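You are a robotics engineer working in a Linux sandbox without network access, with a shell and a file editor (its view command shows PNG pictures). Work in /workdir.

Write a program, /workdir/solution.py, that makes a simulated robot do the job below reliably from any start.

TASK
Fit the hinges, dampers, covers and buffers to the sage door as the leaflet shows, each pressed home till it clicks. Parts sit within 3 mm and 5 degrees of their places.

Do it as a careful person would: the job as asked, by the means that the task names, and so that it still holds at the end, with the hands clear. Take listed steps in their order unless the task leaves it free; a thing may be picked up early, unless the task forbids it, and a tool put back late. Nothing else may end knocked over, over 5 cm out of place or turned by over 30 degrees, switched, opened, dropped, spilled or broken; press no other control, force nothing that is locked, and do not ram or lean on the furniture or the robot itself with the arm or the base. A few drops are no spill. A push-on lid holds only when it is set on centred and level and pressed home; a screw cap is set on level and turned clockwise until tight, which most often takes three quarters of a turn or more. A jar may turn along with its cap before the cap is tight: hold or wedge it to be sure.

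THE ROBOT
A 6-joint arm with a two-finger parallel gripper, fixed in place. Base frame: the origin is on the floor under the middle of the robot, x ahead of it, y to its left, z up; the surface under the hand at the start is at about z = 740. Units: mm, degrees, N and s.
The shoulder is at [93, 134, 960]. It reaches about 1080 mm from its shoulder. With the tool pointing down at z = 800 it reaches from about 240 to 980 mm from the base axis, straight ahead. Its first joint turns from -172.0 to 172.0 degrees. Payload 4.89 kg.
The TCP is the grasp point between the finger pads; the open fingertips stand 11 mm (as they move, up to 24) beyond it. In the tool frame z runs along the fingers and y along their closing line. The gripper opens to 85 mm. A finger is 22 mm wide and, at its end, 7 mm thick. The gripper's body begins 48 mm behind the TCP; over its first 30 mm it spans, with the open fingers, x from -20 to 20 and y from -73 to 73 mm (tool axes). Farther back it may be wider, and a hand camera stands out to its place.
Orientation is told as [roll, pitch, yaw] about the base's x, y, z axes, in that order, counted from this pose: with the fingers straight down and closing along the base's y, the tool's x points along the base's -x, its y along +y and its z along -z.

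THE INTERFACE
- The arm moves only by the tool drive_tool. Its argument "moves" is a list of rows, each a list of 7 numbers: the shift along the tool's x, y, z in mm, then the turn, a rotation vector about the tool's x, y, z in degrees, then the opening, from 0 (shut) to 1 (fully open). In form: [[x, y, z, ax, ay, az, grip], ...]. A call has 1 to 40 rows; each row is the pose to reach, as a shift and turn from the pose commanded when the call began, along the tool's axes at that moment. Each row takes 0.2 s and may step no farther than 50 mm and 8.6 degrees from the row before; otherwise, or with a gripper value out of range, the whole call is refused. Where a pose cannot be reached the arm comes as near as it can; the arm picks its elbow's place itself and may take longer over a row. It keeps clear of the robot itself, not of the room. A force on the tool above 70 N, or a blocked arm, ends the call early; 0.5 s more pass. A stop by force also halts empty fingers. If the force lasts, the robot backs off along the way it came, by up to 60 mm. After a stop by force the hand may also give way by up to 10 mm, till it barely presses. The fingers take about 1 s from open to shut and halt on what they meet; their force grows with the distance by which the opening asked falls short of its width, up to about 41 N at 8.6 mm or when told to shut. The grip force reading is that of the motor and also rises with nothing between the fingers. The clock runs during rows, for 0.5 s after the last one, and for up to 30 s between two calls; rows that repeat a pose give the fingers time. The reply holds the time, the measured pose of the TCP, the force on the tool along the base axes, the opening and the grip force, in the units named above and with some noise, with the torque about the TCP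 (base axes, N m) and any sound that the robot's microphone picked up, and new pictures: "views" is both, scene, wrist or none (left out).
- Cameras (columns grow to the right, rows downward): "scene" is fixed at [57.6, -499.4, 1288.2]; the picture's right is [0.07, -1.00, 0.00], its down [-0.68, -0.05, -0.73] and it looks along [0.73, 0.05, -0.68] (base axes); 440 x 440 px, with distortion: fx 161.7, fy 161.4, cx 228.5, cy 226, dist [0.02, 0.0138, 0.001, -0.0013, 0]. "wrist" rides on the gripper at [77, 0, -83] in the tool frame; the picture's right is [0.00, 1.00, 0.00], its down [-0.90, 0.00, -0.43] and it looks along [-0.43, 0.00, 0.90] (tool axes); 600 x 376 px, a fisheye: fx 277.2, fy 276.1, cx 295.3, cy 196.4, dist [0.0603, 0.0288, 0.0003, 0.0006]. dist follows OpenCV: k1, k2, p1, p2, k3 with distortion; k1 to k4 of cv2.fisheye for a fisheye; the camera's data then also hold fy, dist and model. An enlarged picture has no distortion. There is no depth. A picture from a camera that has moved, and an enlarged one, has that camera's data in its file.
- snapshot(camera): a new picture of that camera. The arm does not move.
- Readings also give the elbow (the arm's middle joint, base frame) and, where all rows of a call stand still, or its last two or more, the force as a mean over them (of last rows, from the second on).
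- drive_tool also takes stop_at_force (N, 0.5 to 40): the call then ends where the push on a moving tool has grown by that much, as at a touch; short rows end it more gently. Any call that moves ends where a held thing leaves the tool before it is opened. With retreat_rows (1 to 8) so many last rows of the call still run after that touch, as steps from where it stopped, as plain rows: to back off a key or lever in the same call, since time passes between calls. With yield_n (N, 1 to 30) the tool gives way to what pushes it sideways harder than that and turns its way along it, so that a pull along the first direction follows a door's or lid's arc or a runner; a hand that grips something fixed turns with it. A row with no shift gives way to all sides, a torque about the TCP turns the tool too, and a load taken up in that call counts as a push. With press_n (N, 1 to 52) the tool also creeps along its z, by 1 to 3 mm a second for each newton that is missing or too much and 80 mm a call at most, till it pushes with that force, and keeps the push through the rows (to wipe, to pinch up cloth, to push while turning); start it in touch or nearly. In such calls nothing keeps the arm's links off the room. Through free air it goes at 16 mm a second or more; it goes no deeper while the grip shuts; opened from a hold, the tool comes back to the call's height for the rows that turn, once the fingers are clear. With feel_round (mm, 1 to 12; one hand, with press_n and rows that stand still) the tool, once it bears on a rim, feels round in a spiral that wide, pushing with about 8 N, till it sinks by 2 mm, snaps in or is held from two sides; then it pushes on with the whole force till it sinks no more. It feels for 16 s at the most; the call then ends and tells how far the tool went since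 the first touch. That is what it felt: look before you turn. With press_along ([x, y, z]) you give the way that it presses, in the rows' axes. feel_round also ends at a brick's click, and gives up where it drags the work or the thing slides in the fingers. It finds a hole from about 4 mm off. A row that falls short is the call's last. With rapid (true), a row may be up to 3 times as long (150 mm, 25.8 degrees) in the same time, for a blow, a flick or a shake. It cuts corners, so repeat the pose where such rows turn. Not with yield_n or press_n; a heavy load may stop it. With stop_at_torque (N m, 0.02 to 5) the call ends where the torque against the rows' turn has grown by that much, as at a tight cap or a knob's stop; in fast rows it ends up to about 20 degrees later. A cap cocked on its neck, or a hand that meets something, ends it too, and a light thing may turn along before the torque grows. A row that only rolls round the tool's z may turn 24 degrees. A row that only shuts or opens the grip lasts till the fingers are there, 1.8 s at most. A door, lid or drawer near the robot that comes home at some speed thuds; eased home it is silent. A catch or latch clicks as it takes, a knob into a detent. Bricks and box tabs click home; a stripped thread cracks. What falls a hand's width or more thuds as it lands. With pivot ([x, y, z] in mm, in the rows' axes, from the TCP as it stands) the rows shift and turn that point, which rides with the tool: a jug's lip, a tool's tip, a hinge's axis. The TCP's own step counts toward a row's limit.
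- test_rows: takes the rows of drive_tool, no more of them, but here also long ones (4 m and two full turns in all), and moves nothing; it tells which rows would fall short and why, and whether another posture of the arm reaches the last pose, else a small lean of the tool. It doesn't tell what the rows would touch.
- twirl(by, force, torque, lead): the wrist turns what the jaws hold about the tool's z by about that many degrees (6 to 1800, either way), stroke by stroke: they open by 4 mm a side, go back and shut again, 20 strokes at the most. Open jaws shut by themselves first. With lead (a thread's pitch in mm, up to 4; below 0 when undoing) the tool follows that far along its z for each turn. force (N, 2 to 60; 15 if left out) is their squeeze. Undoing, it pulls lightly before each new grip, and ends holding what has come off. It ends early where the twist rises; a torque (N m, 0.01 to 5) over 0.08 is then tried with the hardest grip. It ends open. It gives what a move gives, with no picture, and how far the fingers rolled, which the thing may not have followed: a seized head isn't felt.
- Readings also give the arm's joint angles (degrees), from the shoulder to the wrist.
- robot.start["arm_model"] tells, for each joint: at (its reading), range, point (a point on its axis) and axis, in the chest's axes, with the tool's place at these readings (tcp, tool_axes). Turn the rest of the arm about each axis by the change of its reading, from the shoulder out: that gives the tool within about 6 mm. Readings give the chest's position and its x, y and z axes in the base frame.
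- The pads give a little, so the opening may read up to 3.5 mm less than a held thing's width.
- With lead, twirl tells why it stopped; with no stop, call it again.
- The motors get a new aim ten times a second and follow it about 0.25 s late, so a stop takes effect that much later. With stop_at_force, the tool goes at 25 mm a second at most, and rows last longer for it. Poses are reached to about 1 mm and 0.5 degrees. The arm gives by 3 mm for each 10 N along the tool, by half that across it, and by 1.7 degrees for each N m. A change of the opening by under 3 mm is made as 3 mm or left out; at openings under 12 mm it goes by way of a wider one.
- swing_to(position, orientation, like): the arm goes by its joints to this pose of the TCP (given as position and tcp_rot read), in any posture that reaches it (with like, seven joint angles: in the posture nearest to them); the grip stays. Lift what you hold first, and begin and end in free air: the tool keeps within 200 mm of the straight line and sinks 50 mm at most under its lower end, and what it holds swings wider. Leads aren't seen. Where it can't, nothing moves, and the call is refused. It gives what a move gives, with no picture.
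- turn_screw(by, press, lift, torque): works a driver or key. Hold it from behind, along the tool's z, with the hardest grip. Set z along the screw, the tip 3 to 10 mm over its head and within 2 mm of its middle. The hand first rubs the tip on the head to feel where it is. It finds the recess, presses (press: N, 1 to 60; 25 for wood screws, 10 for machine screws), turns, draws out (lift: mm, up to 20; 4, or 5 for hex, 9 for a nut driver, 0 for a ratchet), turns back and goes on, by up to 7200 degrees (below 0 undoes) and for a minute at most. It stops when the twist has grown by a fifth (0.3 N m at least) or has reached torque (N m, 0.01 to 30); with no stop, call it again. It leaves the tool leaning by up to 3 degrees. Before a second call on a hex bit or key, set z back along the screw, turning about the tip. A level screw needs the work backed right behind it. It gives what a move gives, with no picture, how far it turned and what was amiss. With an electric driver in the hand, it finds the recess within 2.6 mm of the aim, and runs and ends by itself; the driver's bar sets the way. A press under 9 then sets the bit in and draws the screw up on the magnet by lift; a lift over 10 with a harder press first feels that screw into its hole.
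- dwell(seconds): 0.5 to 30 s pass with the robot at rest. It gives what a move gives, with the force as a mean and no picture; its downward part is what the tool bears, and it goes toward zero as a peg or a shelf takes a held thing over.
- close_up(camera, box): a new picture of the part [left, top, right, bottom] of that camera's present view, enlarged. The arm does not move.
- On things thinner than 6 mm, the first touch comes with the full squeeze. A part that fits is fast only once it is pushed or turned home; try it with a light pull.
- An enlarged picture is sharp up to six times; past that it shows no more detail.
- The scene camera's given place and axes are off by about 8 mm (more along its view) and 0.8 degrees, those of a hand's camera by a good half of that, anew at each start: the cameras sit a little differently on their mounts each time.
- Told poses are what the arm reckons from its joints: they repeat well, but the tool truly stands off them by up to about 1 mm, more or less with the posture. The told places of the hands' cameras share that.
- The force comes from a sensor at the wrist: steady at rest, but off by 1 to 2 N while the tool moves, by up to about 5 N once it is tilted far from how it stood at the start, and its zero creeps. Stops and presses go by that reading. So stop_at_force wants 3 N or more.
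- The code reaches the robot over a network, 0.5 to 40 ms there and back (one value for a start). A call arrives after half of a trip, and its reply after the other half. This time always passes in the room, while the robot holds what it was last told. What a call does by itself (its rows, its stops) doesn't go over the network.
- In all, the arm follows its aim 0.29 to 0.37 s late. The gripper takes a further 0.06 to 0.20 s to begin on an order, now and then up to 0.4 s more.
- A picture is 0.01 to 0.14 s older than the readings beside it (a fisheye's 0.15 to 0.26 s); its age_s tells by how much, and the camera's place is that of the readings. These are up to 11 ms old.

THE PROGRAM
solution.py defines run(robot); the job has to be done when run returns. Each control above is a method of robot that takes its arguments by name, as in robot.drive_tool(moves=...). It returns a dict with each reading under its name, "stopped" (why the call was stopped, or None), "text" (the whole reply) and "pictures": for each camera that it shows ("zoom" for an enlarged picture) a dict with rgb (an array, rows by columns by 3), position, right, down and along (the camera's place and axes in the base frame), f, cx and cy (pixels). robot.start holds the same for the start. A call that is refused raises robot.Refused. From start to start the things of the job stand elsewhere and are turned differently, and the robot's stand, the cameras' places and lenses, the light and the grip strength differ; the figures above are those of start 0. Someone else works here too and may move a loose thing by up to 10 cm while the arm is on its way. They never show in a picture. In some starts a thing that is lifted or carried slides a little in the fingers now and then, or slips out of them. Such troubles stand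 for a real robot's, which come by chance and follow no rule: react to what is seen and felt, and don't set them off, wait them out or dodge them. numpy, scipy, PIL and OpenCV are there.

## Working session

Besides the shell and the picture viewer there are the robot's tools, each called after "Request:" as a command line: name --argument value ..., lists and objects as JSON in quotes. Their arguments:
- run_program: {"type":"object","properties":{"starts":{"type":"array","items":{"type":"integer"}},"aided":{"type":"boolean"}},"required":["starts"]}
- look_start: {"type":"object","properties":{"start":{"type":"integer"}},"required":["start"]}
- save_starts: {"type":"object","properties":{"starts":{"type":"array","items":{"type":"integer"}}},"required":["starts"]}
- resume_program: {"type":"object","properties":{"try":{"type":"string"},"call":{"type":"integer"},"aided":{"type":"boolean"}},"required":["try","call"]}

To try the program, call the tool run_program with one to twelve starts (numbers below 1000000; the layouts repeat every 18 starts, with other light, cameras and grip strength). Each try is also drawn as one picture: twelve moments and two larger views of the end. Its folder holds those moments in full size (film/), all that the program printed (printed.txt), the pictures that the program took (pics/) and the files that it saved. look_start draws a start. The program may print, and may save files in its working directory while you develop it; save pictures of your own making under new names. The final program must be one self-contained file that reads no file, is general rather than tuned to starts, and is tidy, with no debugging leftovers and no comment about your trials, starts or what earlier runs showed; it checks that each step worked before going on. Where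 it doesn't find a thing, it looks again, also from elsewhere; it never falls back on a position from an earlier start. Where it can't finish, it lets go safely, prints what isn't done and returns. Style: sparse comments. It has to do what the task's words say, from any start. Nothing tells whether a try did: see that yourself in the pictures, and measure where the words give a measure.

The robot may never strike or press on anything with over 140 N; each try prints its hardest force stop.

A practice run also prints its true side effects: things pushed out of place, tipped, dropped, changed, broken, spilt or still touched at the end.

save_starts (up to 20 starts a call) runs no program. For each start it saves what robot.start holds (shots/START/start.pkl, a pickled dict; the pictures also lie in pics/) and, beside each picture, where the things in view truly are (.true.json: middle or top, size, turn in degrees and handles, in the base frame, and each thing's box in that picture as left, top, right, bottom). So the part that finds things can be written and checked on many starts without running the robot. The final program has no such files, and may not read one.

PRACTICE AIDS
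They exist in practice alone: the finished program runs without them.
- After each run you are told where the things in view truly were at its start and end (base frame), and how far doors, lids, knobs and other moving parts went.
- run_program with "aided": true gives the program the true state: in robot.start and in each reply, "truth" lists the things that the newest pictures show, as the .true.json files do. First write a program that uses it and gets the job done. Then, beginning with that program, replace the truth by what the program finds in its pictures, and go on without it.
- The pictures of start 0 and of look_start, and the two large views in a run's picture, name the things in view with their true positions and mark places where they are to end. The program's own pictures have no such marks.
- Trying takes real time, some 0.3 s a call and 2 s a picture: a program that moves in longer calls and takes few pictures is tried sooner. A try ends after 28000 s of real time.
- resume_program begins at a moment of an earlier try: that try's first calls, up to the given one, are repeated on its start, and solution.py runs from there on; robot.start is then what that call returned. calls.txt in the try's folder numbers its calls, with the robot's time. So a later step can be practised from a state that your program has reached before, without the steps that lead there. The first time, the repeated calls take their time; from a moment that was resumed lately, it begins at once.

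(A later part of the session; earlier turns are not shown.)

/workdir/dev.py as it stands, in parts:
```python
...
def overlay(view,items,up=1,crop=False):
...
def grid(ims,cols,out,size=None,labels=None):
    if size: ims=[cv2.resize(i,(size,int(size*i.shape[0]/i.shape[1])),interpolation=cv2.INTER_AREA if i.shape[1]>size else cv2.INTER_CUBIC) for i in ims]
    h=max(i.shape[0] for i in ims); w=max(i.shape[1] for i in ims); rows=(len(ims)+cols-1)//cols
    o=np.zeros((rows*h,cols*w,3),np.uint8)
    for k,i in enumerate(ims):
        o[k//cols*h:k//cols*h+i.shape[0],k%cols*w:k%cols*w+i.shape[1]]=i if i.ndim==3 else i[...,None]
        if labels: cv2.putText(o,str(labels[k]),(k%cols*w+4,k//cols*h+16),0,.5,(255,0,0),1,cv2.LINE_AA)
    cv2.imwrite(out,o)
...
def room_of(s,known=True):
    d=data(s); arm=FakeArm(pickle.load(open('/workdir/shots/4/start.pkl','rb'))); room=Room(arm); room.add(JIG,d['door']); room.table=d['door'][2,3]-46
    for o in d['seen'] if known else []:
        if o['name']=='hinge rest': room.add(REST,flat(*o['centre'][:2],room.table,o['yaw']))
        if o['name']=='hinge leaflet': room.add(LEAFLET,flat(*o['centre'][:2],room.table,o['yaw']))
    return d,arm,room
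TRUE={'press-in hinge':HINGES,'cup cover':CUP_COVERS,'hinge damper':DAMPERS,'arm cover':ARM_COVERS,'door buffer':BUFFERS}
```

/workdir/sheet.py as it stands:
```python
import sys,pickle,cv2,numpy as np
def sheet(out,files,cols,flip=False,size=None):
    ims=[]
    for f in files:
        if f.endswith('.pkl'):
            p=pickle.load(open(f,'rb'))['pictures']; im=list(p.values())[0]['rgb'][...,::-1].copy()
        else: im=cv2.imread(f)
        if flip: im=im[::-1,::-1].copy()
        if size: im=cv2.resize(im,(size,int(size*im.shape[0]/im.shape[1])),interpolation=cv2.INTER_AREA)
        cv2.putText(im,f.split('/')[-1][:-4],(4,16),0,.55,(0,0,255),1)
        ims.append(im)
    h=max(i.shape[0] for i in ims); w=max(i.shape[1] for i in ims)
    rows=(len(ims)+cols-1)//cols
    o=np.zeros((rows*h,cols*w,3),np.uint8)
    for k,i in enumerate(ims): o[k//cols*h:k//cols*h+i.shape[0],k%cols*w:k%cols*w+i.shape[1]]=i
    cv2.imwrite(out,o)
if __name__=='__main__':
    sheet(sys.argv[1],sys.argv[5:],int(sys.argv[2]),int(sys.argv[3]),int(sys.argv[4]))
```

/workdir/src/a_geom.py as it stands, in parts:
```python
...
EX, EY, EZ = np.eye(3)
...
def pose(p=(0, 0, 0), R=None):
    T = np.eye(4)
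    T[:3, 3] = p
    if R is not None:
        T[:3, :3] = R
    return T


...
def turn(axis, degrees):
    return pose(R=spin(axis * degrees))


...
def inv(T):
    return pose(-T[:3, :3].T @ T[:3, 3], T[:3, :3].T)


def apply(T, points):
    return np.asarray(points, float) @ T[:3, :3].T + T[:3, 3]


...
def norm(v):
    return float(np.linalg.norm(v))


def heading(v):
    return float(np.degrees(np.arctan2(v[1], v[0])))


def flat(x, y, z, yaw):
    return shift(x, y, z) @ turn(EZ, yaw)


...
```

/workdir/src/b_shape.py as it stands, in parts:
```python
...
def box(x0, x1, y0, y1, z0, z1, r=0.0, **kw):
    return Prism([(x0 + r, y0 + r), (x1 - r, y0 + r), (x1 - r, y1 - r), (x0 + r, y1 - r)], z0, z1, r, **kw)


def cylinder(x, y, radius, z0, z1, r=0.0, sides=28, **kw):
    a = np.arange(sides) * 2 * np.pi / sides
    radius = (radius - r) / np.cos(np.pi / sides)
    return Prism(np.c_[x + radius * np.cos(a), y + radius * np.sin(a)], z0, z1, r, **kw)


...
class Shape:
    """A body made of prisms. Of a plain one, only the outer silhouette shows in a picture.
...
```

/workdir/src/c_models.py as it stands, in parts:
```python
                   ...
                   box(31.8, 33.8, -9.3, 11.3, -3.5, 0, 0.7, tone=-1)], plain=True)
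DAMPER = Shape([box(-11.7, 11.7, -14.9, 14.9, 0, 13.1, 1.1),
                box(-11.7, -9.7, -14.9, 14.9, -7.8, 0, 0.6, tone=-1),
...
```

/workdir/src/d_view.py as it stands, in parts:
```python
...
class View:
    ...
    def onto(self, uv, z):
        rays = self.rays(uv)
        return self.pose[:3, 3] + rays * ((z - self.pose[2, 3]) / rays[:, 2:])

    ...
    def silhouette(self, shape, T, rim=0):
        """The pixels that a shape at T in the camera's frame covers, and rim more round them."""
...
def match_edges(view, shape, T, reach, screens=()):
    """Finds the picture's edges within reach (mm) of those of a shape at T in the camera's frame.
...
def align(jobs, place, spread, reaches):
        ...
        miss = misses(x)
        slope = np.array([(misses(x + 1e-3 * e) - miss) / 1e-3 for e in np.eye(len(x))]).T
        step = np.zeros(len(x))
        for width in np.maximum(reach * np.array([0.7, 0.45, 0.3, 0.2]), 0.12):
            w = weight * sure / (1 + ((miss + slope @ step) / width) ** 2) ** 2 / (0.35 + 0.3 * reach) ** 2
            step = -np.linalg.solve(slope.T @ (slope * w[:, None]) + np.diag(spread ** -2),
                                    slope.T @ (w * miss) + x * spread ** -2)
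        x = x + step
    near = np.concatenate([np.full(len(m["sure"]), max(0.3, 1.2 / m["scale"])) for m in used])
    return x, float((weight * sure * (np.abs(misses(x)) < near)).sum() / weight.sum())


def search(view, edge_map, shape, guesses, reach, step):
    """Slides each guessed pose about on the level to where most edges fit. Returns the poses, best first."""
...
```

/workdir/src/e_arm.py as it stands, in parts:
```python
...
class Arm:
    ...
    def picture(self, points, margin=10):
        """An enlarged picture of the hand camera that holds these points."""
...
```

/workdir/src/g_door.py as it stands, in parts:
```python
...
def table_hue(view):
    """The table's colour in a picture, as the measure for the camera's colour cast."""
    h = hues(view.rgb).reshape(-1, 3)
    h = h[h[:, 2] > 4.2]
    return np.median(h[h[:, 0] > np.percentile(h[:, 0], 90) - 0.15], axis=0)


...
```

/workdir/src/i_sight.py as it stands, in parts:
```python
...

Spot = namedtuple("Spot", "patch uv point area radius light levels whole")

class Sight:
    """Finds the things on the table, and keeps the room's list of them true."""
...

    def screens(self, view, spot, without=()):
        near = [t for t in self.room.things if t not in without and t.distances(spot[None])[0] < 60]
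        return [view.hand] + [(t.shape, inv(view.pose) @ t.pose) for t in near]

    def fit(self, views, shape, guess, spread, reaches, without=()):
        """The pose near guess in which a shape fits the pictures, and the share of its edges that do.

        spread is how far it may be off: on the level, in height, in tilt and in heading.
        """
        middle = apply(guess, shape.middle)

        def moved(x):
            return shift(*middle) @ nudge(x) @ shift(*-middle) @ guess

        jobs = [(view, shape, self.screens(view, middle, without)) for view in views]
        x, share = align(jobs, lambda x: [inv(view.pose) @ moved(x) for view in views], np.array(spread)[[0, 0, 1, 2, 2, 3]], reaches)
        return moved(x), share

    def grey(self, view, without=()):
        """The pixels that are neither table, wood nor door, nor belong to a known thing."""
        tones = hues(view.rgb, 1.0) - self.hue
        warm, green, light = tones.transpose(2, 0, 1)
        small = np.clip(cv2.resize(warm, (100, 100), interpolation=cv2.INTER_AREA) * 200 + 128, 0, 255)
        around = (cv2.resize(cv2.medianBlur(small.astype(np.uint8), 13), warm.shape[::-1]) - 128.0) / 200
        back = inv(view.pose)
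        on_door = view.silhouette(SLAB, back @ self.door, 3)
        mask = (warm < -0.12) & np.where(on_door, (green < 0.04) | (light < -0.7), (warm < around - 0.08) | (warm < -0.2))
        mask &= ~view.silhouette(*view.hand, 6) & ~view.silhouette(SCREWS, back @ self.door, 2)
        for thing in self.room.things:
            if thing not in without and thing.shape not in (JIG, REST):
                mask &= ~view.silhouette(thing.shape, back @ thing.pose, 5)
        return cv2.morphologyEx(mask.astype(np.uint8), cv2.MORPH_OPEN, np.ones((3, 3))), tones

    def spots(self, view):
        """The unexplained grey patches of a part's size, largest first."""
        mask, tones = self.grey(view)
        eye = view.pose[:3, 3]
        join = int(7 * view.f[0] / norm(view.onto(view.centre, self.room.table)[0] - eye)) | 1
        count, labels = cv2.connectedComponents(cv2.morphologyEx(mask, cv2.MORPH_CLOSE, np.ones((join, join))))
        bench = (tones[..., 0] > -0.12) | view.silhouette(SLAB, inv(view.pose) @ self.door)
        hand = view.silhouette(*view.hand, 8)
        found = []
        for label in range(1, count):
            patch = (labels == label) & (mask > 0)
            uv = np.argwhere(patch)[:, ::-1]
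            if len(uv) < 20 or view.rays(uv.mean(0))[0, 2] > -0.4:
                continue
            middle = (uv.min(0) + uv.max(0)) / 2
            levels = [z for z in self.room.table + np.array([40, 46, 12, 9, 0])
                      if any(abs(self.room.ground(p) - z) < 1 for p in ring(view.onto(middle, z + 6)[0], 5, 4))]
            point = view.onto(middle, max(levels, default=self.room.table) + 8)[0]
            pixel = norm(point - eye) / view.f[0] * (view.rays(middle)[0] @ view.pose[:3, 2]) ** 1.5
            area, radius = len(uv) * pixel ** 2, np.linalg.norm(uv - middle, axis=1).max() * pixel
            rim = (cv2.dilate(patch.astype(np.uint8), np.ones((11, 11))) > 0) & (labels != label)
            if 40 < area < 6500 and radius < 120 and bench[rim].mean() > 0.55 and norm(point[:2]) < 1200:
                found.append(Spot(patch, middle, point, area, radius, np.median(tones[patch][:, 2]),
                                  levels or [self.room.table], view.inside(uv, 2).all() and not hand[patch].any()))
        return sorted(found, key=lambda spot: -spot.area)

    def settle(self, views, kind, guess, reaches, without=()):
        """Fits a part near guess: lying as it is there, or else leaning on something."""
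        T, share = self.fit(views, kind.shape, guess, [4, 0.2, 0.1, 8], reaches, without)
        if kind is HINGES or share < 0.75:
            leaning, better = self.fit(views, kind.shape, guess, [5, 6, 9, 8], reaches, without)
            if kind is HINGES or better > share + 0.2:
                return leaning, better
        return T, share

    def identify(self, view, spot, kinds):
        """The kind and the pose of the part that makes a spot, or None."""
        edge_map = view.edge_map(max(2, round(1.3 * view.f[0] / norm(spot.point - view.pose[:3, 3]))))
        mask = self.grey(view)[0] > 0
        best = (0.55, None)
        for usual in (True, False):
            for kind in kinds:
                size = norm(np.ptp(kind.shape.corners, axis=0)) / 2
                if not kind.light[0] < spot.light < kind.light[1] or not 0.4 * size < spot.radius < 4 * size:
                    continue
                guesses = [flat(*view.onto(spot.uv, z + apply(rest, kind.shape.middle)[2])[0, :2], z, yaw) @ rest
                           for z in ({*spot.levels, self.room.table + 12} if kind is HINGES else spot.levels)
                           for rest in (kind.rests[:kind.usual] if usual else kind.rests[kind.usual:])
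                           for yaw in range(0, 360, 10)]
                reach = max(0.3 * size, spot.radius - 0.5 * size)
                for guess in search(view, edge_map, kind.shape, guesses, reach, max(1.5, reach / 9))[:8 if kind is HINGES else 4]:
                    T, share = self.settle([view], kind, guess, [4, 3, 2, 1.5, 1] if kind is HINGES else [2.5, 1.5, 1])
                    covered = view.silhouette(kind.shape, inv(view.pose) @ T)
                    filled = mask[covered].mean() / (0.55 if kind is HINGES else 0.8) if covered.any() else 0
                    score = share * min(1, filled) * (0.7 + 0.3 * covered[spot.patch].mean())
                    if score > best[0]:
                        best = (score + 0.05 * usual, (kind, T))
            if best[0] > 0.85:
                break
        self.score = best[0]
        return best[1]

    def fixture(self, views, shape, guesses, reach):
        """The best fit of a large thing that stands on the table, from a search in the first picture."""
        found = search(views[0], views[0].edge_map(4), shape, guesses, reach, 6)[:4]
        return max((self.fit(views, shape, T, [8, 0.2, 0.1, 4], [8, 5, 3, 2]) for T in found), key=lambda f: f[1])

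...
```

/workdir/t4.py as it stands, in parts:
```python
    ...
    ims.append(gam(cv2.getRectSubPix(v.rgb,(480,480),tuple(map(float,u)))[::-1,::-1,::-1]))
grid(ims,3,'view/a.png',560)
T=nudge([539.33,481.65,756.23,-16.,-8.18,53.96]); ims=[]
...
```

```bash
cd /workdir; export OMP_NUM_THREADS=1; cat > /tmp/c.py <<'E'
exec(open('/workdir/dev.py').read())
ims=[];lab=[]; out={}
for s in map(int,sys.argv[2:]):
    d,arm,room=room_of(s); S=Sight(arm,room,d['door'],table_hue(d['first'])); door=d['door']; base=list(room.things); res=[]
    for tag,v,tr in d['views'][6:]:
        if not tag.startswith('close'): continue
        room.things=list(base); t0=time.time()
        c=v.onto(v.centre,room.table+8)[0]; tr=[o for o in tr if o['name'] in TRUE]
        o=min([o for o in tr if o['name']==tag[6:]],key=lambda o:norm(o['centre']-c))
        sp=S.spots(v); sp=min(sp,key=lambda p:norm(p.point-o['centre'])-p.radius/2) if sp else None
        r=sp and S.identify(v,sp,KINDS)
        if not r: print(s,tag,'NONE',sp and sp[3:],S.score); ims.append(v.rgb[...,::-1]); lab.append(f'{s} none'); continue
        kind,T=r; m=apply(T,kind.shape.middle); down=-T[2,:3]
        yaw=heading(T[:3,2] if kind is BUFFERS else T[:3,0]); dy=(yaw-o['yaw']+180)%360-180
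        if kind is ARM_COVERS: dy=(dy+90)%180-90
        bad=kind is not TRUE[o['name']] or norm(m-o['centre'])>(4 if kind is HINGES else 2.5) or abs(dy)>5
        res.append((kind.name,T))
        if bad or S.score<.7:
            print(s,tag,'->',kind.name,m-o['centre'],round(dy,1),down,round(S.score,2),round(time.time()-t0,1),'BAD'*int(bad))
            ims.append(overlay(v,[(kind.shape,inv(v.pose)@T,[v.hand])],2,True)); lab.append(f'{s} {kind.name}')
    out[s]=res
pickle.dump(out,open(f'/tmp/found{sys.argv[1]}.pkl','wb'))
if ims: grid(ims,6,f'view/c{sys.argv[1]}.png',size=300,labels=lab)
E
time (python3 /tmp/c.py 0 0 1 2 3 4 5 6 7 8 > /tmp/c0.txt & python3 /tmp/c.py 1 9 10 11 12 13 14 15 16 17 > /tmp/c1.txt; wait); cat /tmp/c0.txt /tmp/c1.txt
```

```text
0 close press-in hinge NONE (np.float64(1425.1626283069797), np.float64(41.472630459579314), np.float32(-0.29630923), [np.float64(739.2595944202493)], True) 0.55
1 close press-in hinge NONE (np.float64(169.72240500099537), np.float64(10.2431650410998), np.float32(-0.22893882), [np.float64(739.2604650370888)], True) 0.55
1 close door buffer -> buffer [ 1.62  3.05 -5.74] 59.2 [0.99 0.01 0.11] 0.98 0.5 BAD
1 close door buffer -> buffer [-0.16  0.03 -0.64] 24.7 [ 0. -0.  1.] 1.05 0.4 BAD
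1 close cup cover -> cup cover [ 0.91  0.67 -0.74] -180.0 [-0.  0. -1.] 1.05 1.0 BAD
2 close door buffer -> buffer [-1.88 -2.4   1.06] 70.3 [-0. -0.  1.] 0.87 0.4 BAD
2 close press-in hinge NONE (np.float64(1257.557760965015), np.float64(38.029264319207776), np.float32(-0.21518755), [np.float64(738.961241182906)], True) 0.55
2 close door buffer -> buffer [-1.16 -1.24  1.06] -38.2 [0. 0. 1.] 0.82 0.4 BAD
2 close press-in hinge NONE (np.float64(1108.2904221046676), np.float64(31.759878320241505), np.float32(-0.24470901), [np.float64(738.961241182906)], True) 0.55
3 close cup cover -> cup cover [-7.83 -1.35  3.18] 179.2 [ 0.03 -0.21  0.98] 0.68 2.4 BAD
3 close arm cover -> arm cover [ 1.24 -1.05 -3.37] -1.3 [ 0.06  0.04 -1.  ] 0.97 0.8 BAD
4 close press-in hinge NONE (np.float64(552.7204787258091), np.float64(37.71262519977316), np.float32(-0.29312778), [np.float64(739.2613687435755)], True) 0.55
5 close door buffer NONE (np.float64(142.76665697532542), np.float64(9.067839271298629), np.float32(0.033511877), [np.float64(738.9616601817995)], True) 0.55
5 close door buffer -> buffer [ 1.23  1.69 -4.76] -2.3 [ 1.  0. -0.] 1.02 0.4 BAD
5 close arm cover -> arm cover [ 1.39  0.29 -3.62] 1.1 [-0.04  0.02 -1.  ] 1.02 0.8 BAD
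6 close door buffer -> buffer [ 0.17  0.29 -3.03] 2.0 [ 0.99  0.02 -0.12] 1.0 0.3 BAD
6 close door buffer -> buffer [ 1.9   0.4  -4.58] 1.1 [ 1.   -0.01  0.02] 1.0 0.4 BAD
7 close press-in hinge NONE (np.float64(142.0169785224377), np.float64(16.955404996819883), np.float32(-0.280962), [np.float64(751.1623881154278)], np.False_) 0.55
7 close door buffer -> buffer [ 1.27  0.6  -3.48] 1.9 [1.   0.01 0.02] 0.95 0.5 BAD
7 close cup cover -> cup cover [-0.62  0.49 -0.85] 179.9 [-0. -0. -1.] 1.05 1.1 BAD
7 close cup cover -> cup cover [ 0.09  0.35 -0.87] 179.6 [ 0. -0. -1.] 1.04 1.1 BAD
8 close door buffer -> buffer [0.6  2.36 1.36] -116.8 [-0. -0.  1.] 0.79 0.4 BAD
8 close door buffer -> buffer [-0.83  0.23 -0.64] 66.5 [-0. -0.  1.] 1.05 0.4 BAD
8 close arm cover -> arm cover [ 1.75  0.75 -2.9 ] 0.4 [-0.04  0.03 -1.  ] 1.01 0.8 BAD
9 close door buffer -> buffer [ 1.35  0.11 -3.63] -3.0 [ 1.   -0.01 -0.06] 1.03 0.4 BAD
10 close door buffer -> buffer [ 0.52 -0.98 -0.79] 0.2 [ 1. -0.  0.] 0.66 0.3 
10 close cup cover -> cup cover [ 1.42 -2.47 -5.52] -179.9 [ 0.06 -0.02 -1.  ] 1.03 0.9 BAD
11 close press-in hinge NONE (np.float64(442.6937451400371), np.float64(32.93984956050526), np.float32(-0.29815388), [np.float64(739.0625267504482)], True) 0.55
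12 close door buffer -> buffer [ 1.24  1.85 -3.93] -0.4 [ 1.   -0.01  0.04] 1.0 0.4 BAD
12 close hinge damper -> arm cover [-1.83 -2.96 -5.19] 0.1 [-0.  0. -1.] 0.84 2.0 BAD
13 close door buffer -> buffer [ 2.12  1.02 -2.69] -0.3 [ 1.   -0.    0.04] 0.86 0.4 BAD
14 close press-in hinge -> hinge [-0.76  0.38 -1.49] 0.1 [-0.07 -0.28 -0.96] 0.68 9.0 
14 close door buffer -> buffer [ 0.27  0.81 -1.46] 6.9 [ 0.99  0.   -0.11] 0.96 0.3 BAD
14 close cup cover -> cup cover [-0.58  0.2  -1.18] 179.4 [-0. -0. -1.] 1.05 0.6 BAD
17 close door buffer -> buffer [ 2.81 -0.45  2.06] 166.6 [ 0. -0.  1.] 0.62 0.3 BAD
17 close press-in hinge NONE (np.float64(157.15856324406533), np.float64(11.364486050917312), np.float32(-0.16339064), [np.float64(739.9641191295517)], True) 0.55
17 close cup cover -> cup cover [-3.37  0.04  4.4 ] -179.1 [-0.07  0.11 -0.99] 1.01 0.8 BAD
17 close cup cover -> cup cover [-2.42  0.41  3.99] -179.0 [-0.05  0.04 -1.  ] 1.02 0.8 BAD
real	2m42.980s
user	4m27.535s
sys	0m4.317s
```

```bash
cd /workdir; export OMP_NUM_THREADS=1; cat > /tmp/d.py <<'E'
exec(open('/workdir/dev.py').read())
ims=[];lab=[]
for s,name in ((0,'hinge'),(1,'hinge'),(2,'hinge'),(4,'hinge'),(17,'hinge'),(2,'buffer'),(5,'buffer'),(12,'damper')):
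    d,arm,room=room_of(s); S=Sight(arm,room,d['door'],table_hue(d['first']))
    for tag,v,tr in d['views'][6:]:
        if not tag.endswith(name): continue
        m,t=S.grey(v); w=np.clip((t[...,0]+.4)/.6*255,0,255).astype(np.uint8)[...,None].repeat(3,2)
        cv2.drawContours(w,cv2.findContours(m,cv2.RETR_LIST,cv2.CHAIN_APPROX_NONE)[0],-1,(0,0,255),1)
        k=slice(80,520) if name=='hinge' else slice(210,390)
        ims+=[v.rgb[k,k,::-1],w[k,k]]; lab+=[s,'']
grid(ims,8,'view/a.png',size=240,labels=lab)
E
python3 /tmp/d.py
```

```text
(no output)
```

View /workdir/view/a.png

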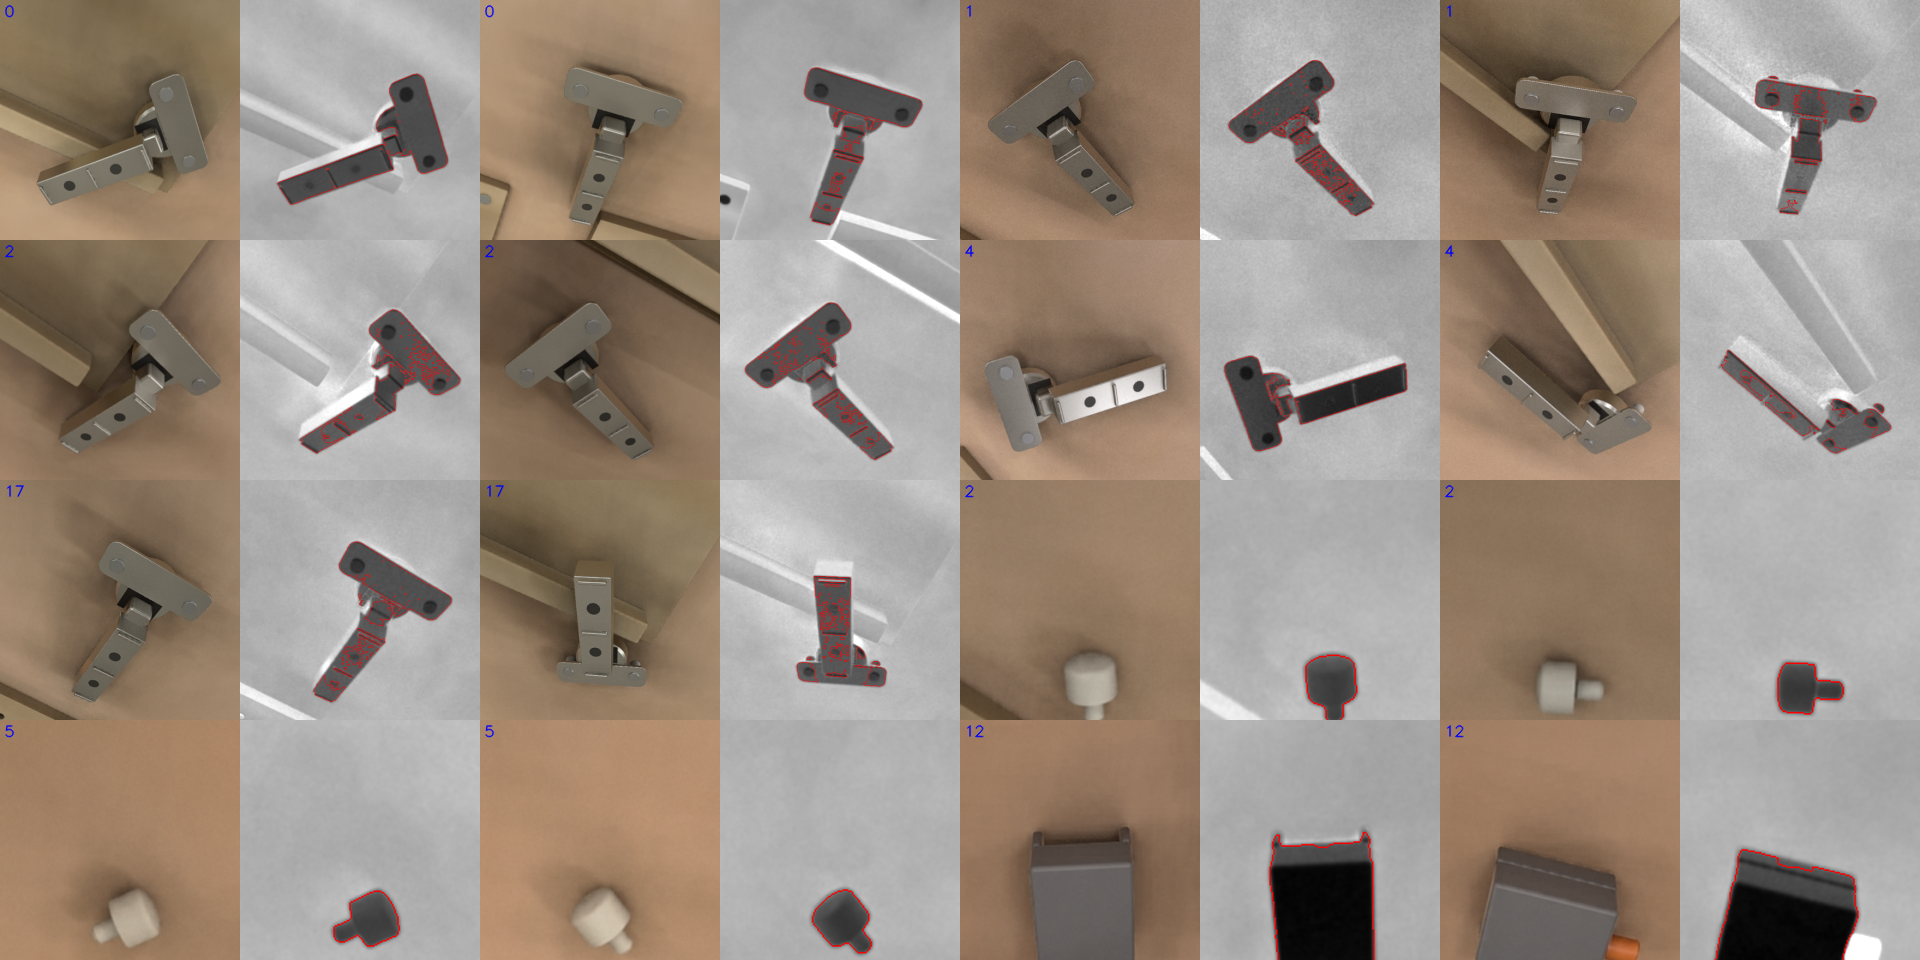

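```bash
cd /workdir; export OMP_NUM_THREADS=1; python3 - <<'E'
s=open('src/i_sight.py').read()
s=s.replace('''        around = (cv2.resize(cv2.medianBlur(small.astype(np.uint8), 13), warm.shape[::-1]) - 128.0) / 200
''','''        window = min(61, int(self.scale(view) * 90 * 100 / view.size[0]) | 1)
        around = (cv2.resize(cv2.medianBlur(small.astype(np.uint8), window), warm.shape[::-1]) - 128.0) / 200
''').replace('mask = (warm < -0.12) & np.where','mask = (warm < -0.11) & np.where').replace('around - 0.08','around - 0.07')
s=s.replace('''        join = int(7 * view.f[0] / norm(view.onto(view.centre, self.room.table)[0] - eye)) | 1
''','''        join = int(7 * self.scale(view)) | 1
''')
s=s.replace('''    def screens(self''','''    def scale(self, view):
        """Pixels to the millimetre in the middle of a picture."""
        return view.f[0] / norm(view.onto(view.centre, self.room.table)[0] - view.pose[:3, 3])

    def screens(self''')
a=s.index('    def settle('); b=s.index('    def fixture(')
s=s[:a]+'''    def identify(self, view, spot, kinds):
        """The kind and the pose of the part that makes a spot, or None."""
        edge_map = view.edge_map(max(2, round(1.3 * self.scale(view))))
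        mask = self.grey(view)[0] > 0
        best = (0.55, None)
        for usual, level in ((True, True), (False, True), (True, False)):
            for kind in kinds:
                size = norm(np.ptp(kind.shape.corners, axis=0)) / 2
                if not kind.light[0] < spot.light < kind.light[1] or not 0.4 * size < spot.radius < 4 * size:
                    continue
                reach = max(0.3 * size, spot.radius - 0.5 * size, 0.9 * size - spot.radius)
                spread = LYING if level and kind is not HINGES else LEANING
                for rest, z in product(kind.rests[:kind.usual] if usual else kind.rests[kind.usual:], spot.levels):
                    x, y, _ = view.onto(spot.uv, z + apply(rest, kind.shape.middle)[2] + 5 * (kind is HINGES))[0]
                    guesses = [flat(x, y, z + 5 * (kind is HINGES), yaw) @ rest for yaw in range(0, 360, 10)]
                    for guess in search(view, edge_map, kind.shape, guesses, reach, max(1.5, reach / 9))[:3]:
                        T, share = self.fit([view], kind.shape, guess, spread, [1 + size / 14, 1 + size / 20, 2, 1.5, 1, 1])
                        covered = view.silhouette(kind.shape, inv(view.pose) @ T)
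                        filled = mask[covered].mean() / (0.55 if kind is HINGES else 0.8) if covered.any() else 0
                        score = share * min(1, filled) * (0.6 + 0.4 * covered[spot.patch].mean()) + 0.06 * (usual + level - 1)
                        if score > best[0]:
                            best = (score, (kind, T))
            if best[0] > (0.72 if best[1] and best[1][0] is HINGES else 0.85):
                break
        self.score = best[0]
        return best[1]

'''+s[b:]
s=s.replace('''Spot = namedtuple''','''# how far a pose may be off: on the level, in height, in tilt and in heading
LYING, LEANING = (4, 0.2, 0.1, 8), (5, 6, 9, 8)
Spot = namedtuple''').replace('''fits the pictures, and the share of its edges that do.

        spread is how far it may be off: on the level, in height, in tilt and in heading.
        """''','''fits the pictures, and the share of its edges that do."""''')
open('src/i_sight.py','w').write(s)
E
time (python3 /tmp/c.py 0 0 1 2 3 4 5 6 7 8 > /tmp/c0.txt & python3 /tmp/c.py 1 9 10 11 12 13 14 15 16 17 > /tmp/c1.txt; wait); cat /tmp/c0.txt /tmp/c1.txt
```

```text
0 close door buffer -> buffer [ 1.65 -1.31 -3.25] -0.3 [ 1.    0.01 -0.  ] 0.94 0.4 BAD
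0 close arm cover -> arm cover [ 2.05 -2.21 -2.89] -0.0 [-0.04  0.03 -1.  ] 0.99 2.0 BAD
0 close cup cover -> cup cover [ 0.18 -1.14 -0.76] -179.9 [-0. -0. -1.] 1.06 0.6 BAD
1 close door buffer -> buffer [ 1.61  3.04 -5.71] 59.2 [0.99 0.01 0.12] 0.93 0.4 BAD
1 close door buffer -> buffer [-0.16  0.03 -0.64] 24.7 [ 0. -0.  1.] 1.06 0.3 BAD
1 close cup cover -> cup cover [ 0.9   0.67 -0.74] -180.0 [-0.  0. -1.] 1.06 0.9 BAD
2 close door buffer -> buffer [-0.87 -0.92  1.06] 140.9 [-0. -0.  1.] 0.9 0.4 BAD
3 close door buffer -> buffer [ 0.7   1.37 -3.02] 0.3 [1.   0.   0.04] 0.87 0.6 BAD
3 close door buffer -> buffer [ 0.83  1.02 -3.29] 1.8 [1.   0.   0.04] 0.88 0.7 BAD
3 close cup cover -> cup cover [-5.71 -2.48 -0.23] -0.2 [-0.01  0.06 -1.  ] 0.66 2.5 BAD
3 close arm cover -> arm cover [ 1.25 -1.06 -3.39] -1.3 [ 0.06  0.04 -1.  ] 0.92 2.8 BAD
5 close door buffer -> buffer [ 1.25  1.77 -4.86] -0.7 [ 1.   -0.    0.02] 1.0 0.4 BAD
5 close arm cover -> arm cover [ 1.39  0.28 -3.62] 1.1 [-0.04  0.02 -1.  ] 0.97 2.0 BAD
6 close door buffer -> buffer [-0.34  0.08 -1.95] 5.1 [ 1.   -0.01 -0.08] 0.9 0.4 BAD
6 close door buffer -> buffer [ 2.16  0.51 -5.11] 1.1 [ 1.   -0.01  0.02] 0.97 0.7 BAD
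7 close door buffer -> buffer [ 0.77  0.71 -2.88] 1.0 [ 1.    0.01 -0.02] 0.83 0.5 BAD
7 close press-in hinge NONE (np.float64(146.85846642661173), np.float64(16.955404996819883), np.float32(-0.28182936), [np.float64(751.1623881154278)], np.False_) 0.55
7 close door buffer -> buffer [ 0.95  0.38 -2.88] 0.1 [1.   0.01 0.02] 0.9 0.4 BAD
7 close cup cover -> cup cover [-0.62  0.49 -0.85] 179.9 [-0. -0. -1.] 1.06 0.7 BAD
8 close door buffer -> buffer [-0.83  0.23 -0.64] 43.4 [ 0. -0.  1.] 1.06 0.4 BAD
8 close arm cover -> arm cover [ 1.74  0.74 -2.89] 0.4 [-0.04  0.03 -1.  ] 0.96 1.9 BAD
10 close door buffer -> buffer [ 1.92 -0.79 -3.25] -0.6 [1.   0.   0.03] 0.73 0.4 BAD
10 close door buffer -> buffer [ 1.44 -0.77 -3.56] 1.1 [1.   0.   0.02] 0.95 0.4 BAD
12 close door buffer -> buffer [ 1.24  1.85 -3.93] -0.4 [ 1.   -0.01  0.04] 0.95 0.6 BAD
12 close hinge damper -> arm cover [-1.97 -3.2  -5.19] 0.1 [-0. -0. -1.] 0.82 2.7 BAD
13 close door buffer -> buffer [ 2.1   1.02 -2.68] -0.1 [ 1.   -0.    0.04] 0.83 0.7 BAD
14 close door buffer -> buffer [ 0.69  1.   -3.82] 0.8 [1.   0.   0.01] 0.89 0.5 BAD
14 close door buffer -> buffer [ 0.24  0.92 -1.44] 6.0 [ 1.   -0.   -0.07] 0.9 0.4 BAD
15 close cup cover -> cup cover [-0.24  0.08 -0.17] 179.5 [ 0.  0. -1.] 1.04 0.8 BAD
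17 close door buffer -> buffer [ 0.21 -1.28  0.21] -96.4 [ 1. -0.  0.] 0.87 0.3 BAD
real	1m37.686s
user	2m59.672s
sys	0m3.785s
```

```bash
cd /workdir; export OMP_NUM_THREADS=1; cat > /tmp/d.py <<'E'
exec(open('/workdir/dev.py').read())
ims=[];lab=[]
for s,name in ((0,'buffer'),(5,'buffer'),(17,'buffer'),(1,'buffer'),(0,'arm cover'),(5,'arm cover'),(3,'cup cover'),(12,'damper'),(3,'arm cover')):
    d,arm,room=room_of(s); S=Sight(arm,room,d['door'],table_hue(d['first']))
    for tag,v,tr in d['views'][6:]:
        if not tag.endswith(name): continue
        c=v.onto(v.centre,room.table+8)[0]
        o=min([o for o in tr if o['name']==tag[6:]],key=lambda o:norm(o['centre']-c)); kind=TRUE[o['name']]
        T,share=S.fit([v],kind.shape,flat(*o['centre'][:2],room.table,o['yaw'])@kind.rests[int(o['centre'][2]>747.5 and kind is BUFFERS)],LYING,[2,2,1.5,1,1])
        ims.append(overlay(v,[(kind.shape,inv(v.pose)@T,[v.hand])],3,True)); lab.append(f'{s} {share:.2f} {o["centre"][2]}')
grid(ims,6,'view/a.png',size=300,labels=lab)
E
python3 /tmp/d.py
```

```text
(no output)
```

View /workdir/view/a.png

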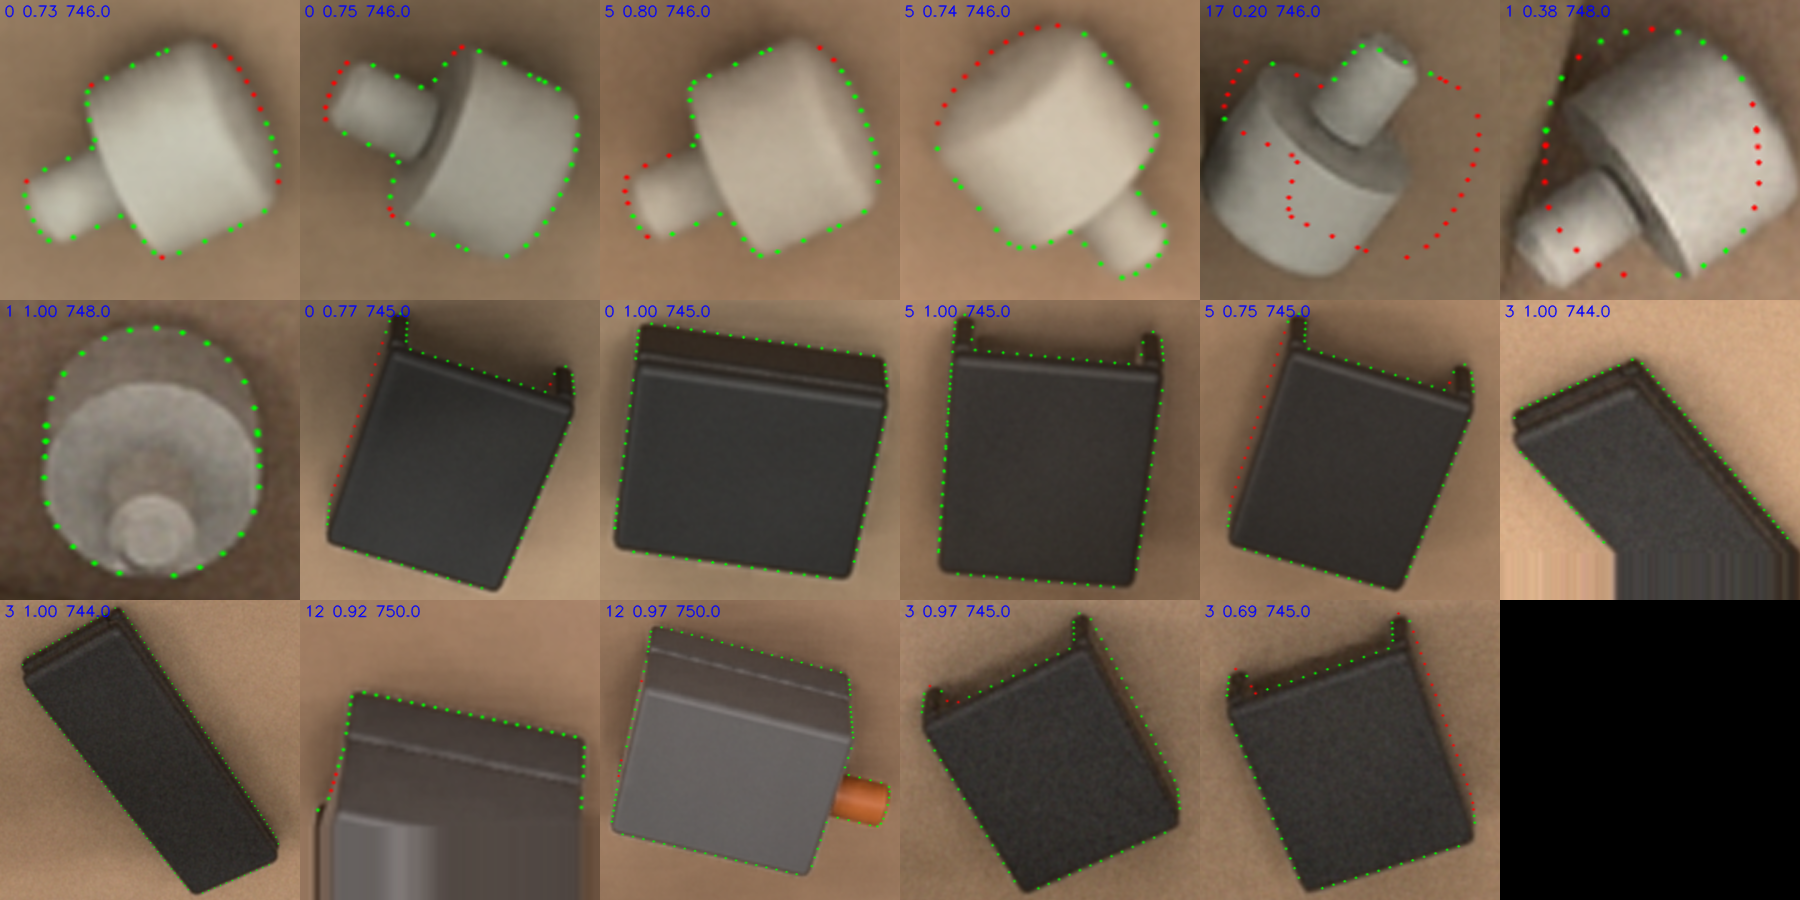

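```bash
cd /workdir; export OMP_NUM_THREADS=1; cat > /tmp/e.py <<'E'
exec(open('/workdir/dev.py').read())
from scipy.optimize import least_squares
def mk(name,p):
    if name=='door buffer':
        R,h,r,rs,L,r2=p
        return Shape([cylinder(0,0,R,2,h,r,sides=24),cylinder(0,0,R,0,5.5,0.1,sides=24),cylinder(0,0,rs,-L,0,r2,sides=12)],plain=True)
    if name=='arm cover':
        a,b,h,r,so,si,L,d=p
        return Shape([box(-a,a,-b,b,0,h,r,tone=-1),box(-so,-si,-L,L,-d,0,.5,tone=-1),box(si,so,-L,L,-d,0,.5,tone=-1)],plain=True)
    if name=='hinge damper':
        a,b,h,r,so,si,L,d,pz,pr,pl=p
        return Shape([box(-a,a,-b,b,0,h,r),box(-so,-si,-L,L,-d,0,.5,tone=-1),box(si,so,-L,L,-d,0,.5,tone=-1),cylinder(0,pz,pr,14,pl,.4,sides=16,at=turn(EX,90))],plain=True)
name=sys.argv[1]
p=np.array({'door buffer':[6.2,9.2,2.7,2.4,7,.8],'arm cover':[11.7,13.9,3.5,1.6,11.7,9.7,13.9,8],'hinge damper':[11.7,14.9,13.1,1.1,11.7,9.7,14.9,7.8,7.7,3.1,23]}[name]); kind=TRUE[name]
obs=[]
for s in (7,9,10,11,12,13,14,15,16,17,0,2,3,4,5,6):
    d,arm,room=room_of(s); S=Sight(arm,room,d['door'],table_hue(d['first']))
    for tag,v,tr in d['views'][6:]:
        if tag[6:]!=name: continue
        c=v.onto([300,380],room.table+8)[0]
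        o=min([o for o in tr if o['name']==name],key=lambda o:norm(o['centre']-c))
        T,share=S.fit([v],kind.shape,flat(*o['centre'][:2],room.table,o['yaw'])@kind.rests[0],LYING,[2,2,1.5,1,1])
        if share>.6: obs.append([S,v,T])
print(len(obs))
def cost(p):
    sh=mk(name,p); tot=[]
    for S,v,T in obs:
        T2,share=S.fit([v],sh,T,LYING,[1.5]); m=match_edges(v,sh,inv(v.pose)@T2,1.2)
        tot.append(np.minimum((m['found']/m['scale'])**2,.4).mean())
    return np.mean(tot)
best=cost(p); print(p,best)
for step in (.3,.15,.08):
    for i in range(len(p)):
        for sg in (-1,1):
            while True:
                q=p.copy(); q[i]+=sg*step
                if name=='arm cover' and q[3]>q[2]/2-.02: break
                c=cost(q)
                if c<best-2e-4: best,p=c,q
                else: break
    print(p,best)
E
time (python3 /tmp/e.py 'door buffer' > /tmp/c0.txt & python3 /tmp/e.py 'arm cover' > /tmp/c1.txt; wait; python3 /tmp/e.py 'hinge damper'); cat /tmp/c0.txt /tmp/c1.txt
```

```text
31
[11.7 14.9 13.1  1.1 11.7  9.7 14.9  7.8  7.7  3.1 23. ] 0.020474425781950502
[11.7 14.9 13.1  1.4 11.7  9.7 14.9  7.8  7.4  3.1 23. ] 0.019626810223700556
[11.7  14.9  13.25  1.4  11.7   9.55 14.75  7.8   7.55  2.95 22.85] 0.013496090406861437
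[11.7  14.9  13.25  1.4  11.7   9.55 14.75  7.8   7.55  2.95 22.93] 0.013275255312533017
28
[6.2 9.2 2.7 2.4 7.  0.8] 0.08574682372074208
[5.9 8.9 3.  2.1 6.7 0.5] 0.03851626070810272
[6.05 8.9  3.   2.25 6.7  0.8 ] 0.027427539815964106
[6.05 8.9  3.   2.25 6.7  0.8 ] 0.027427539815964106
30
[11.7 13.9  3.5  1.6 11.7  9.7 13.9  8. ] 0.035242483696860484
[11.4 13.9  3.5  1.6 11.4  9.7 13.9  8.3] 0.021061000264545594
[11.55 13.75  3.5   1.6  11.25  9.7  13.75  8.3 ] 0.015389365092965268
[11.55 13.83  3.5   1.6  11.33  9.7  13.75  8.3 ] 0.013585026596985954
real	0m16.510s
user	0m20.895s
sys	0m0.993s
```

```bash
cd /workdir; export OMP_NUM_THREADS=1; python3 - <<'E'
s=open('src/c_models.py').read()
a=s.index('DAMPER = ')
s=s[:a]+'''DAMPER = Shape([box(-11.7, 11.7, -14.9, 14.9, 0, 13.2, 1.4),
                box(-11.7, -9.6, -14.8, 14.8, -7.8, 0, 0.5, tone=-1),
                box(9.6, 11.7, -14.8, 14.8, -7.8, 0, 0.5, tone=-1),
                cylinder(0, 7.55, 3, 14, 22.9, 0.4, sides=16, at=turn(EX, 90))], plain=True)
ARM_COVER = Shape([box(-11.6, 11.6, -13.85, 13.85, 0, 3.5, 1.6, tone=-1),
                   box(-11.35, -9.7, -13.8, 13.8, -8, 0, 0.5, tone=-1),
                   box(9.7, 11.35, -13.8, 13.8, -8, 0, 0.5, tone=-1)], plain=True)
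BUFFER = Shape([cylinder(0, 0, 6.1, 2, 8.95, 3, sides=24), cylinder(0, 0, 6.1, 0, 5.5, 0.1, sides=24),
                cylinder(0, 0, 2.3, -6.8, 0, 0.8, sides=12)], plain=True)


'''
open('src/c_models.py','w').write(s)
s=open('src/d_view.py').read(); s=s.replace('max(0.3, 1.2 / m["scale"])','max(0.35, 1.4 / m["scale"])'); open('src/d_view.py','w').write(s)
s=open('src/i_sight.py').read()
s=s.replace('''            if best[0] > (0.72 if best[1] and best[1][0] is HINGES else 0.85):''','''            if best[0] > (0.85 if usual and best[1] and best[1][0] is not HINGES else 0.7):''')
open('src/i_sight.py','w').write(s)
s=open('/tmp/c.py').read()
s=s.replace("c=v.onto(v.centre,room.table+8)[0]","c=v.onto([300,370],room.table+8)[0]").replace("if kind is ARM_COVERS: dy","if kind in (ARM_COVERS,CUP_COVERS): dy")
open('/tmp/c.py','w').write(s)
E
time (python3 /tmp/c.py 0 0 1 2 3 4 5 6 7 8 > /tmp/c0.txt & python3 /tmp/c.py 1 9 10 11 12 13 14 15 16 17 > /tmp/c1.txt; wait); cat /tmp/c0.txt /tmp/c1.txt; python3 sheet.py view/a.png 1 0 1800 view/c0.png view/c1.png
```

```text
1 close door buffer -> buffer [ 0.86  1.61 -2.59] 59.8 [1. 0. 0.] 0.93 0.3 BAD
1 close door buffer -> buffer [-0.23 -0.04 -0.86] 24.6 [ 0. -0.  1.] 1.06 0.3 BAD
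8 close door buffer -> buffer [-0.91  0.16 -0.86] 41.2 [ 0. -0.  1.] 1.06 0.3 BAD
17 close door buffer -> buffer [ 0.53 -1.14  0.12] -98.4 [ 1. -0.  0.] 0.99 0.3 BAD
real	1m10.521s
user	2m10.933s
sys	0m2.814s
```

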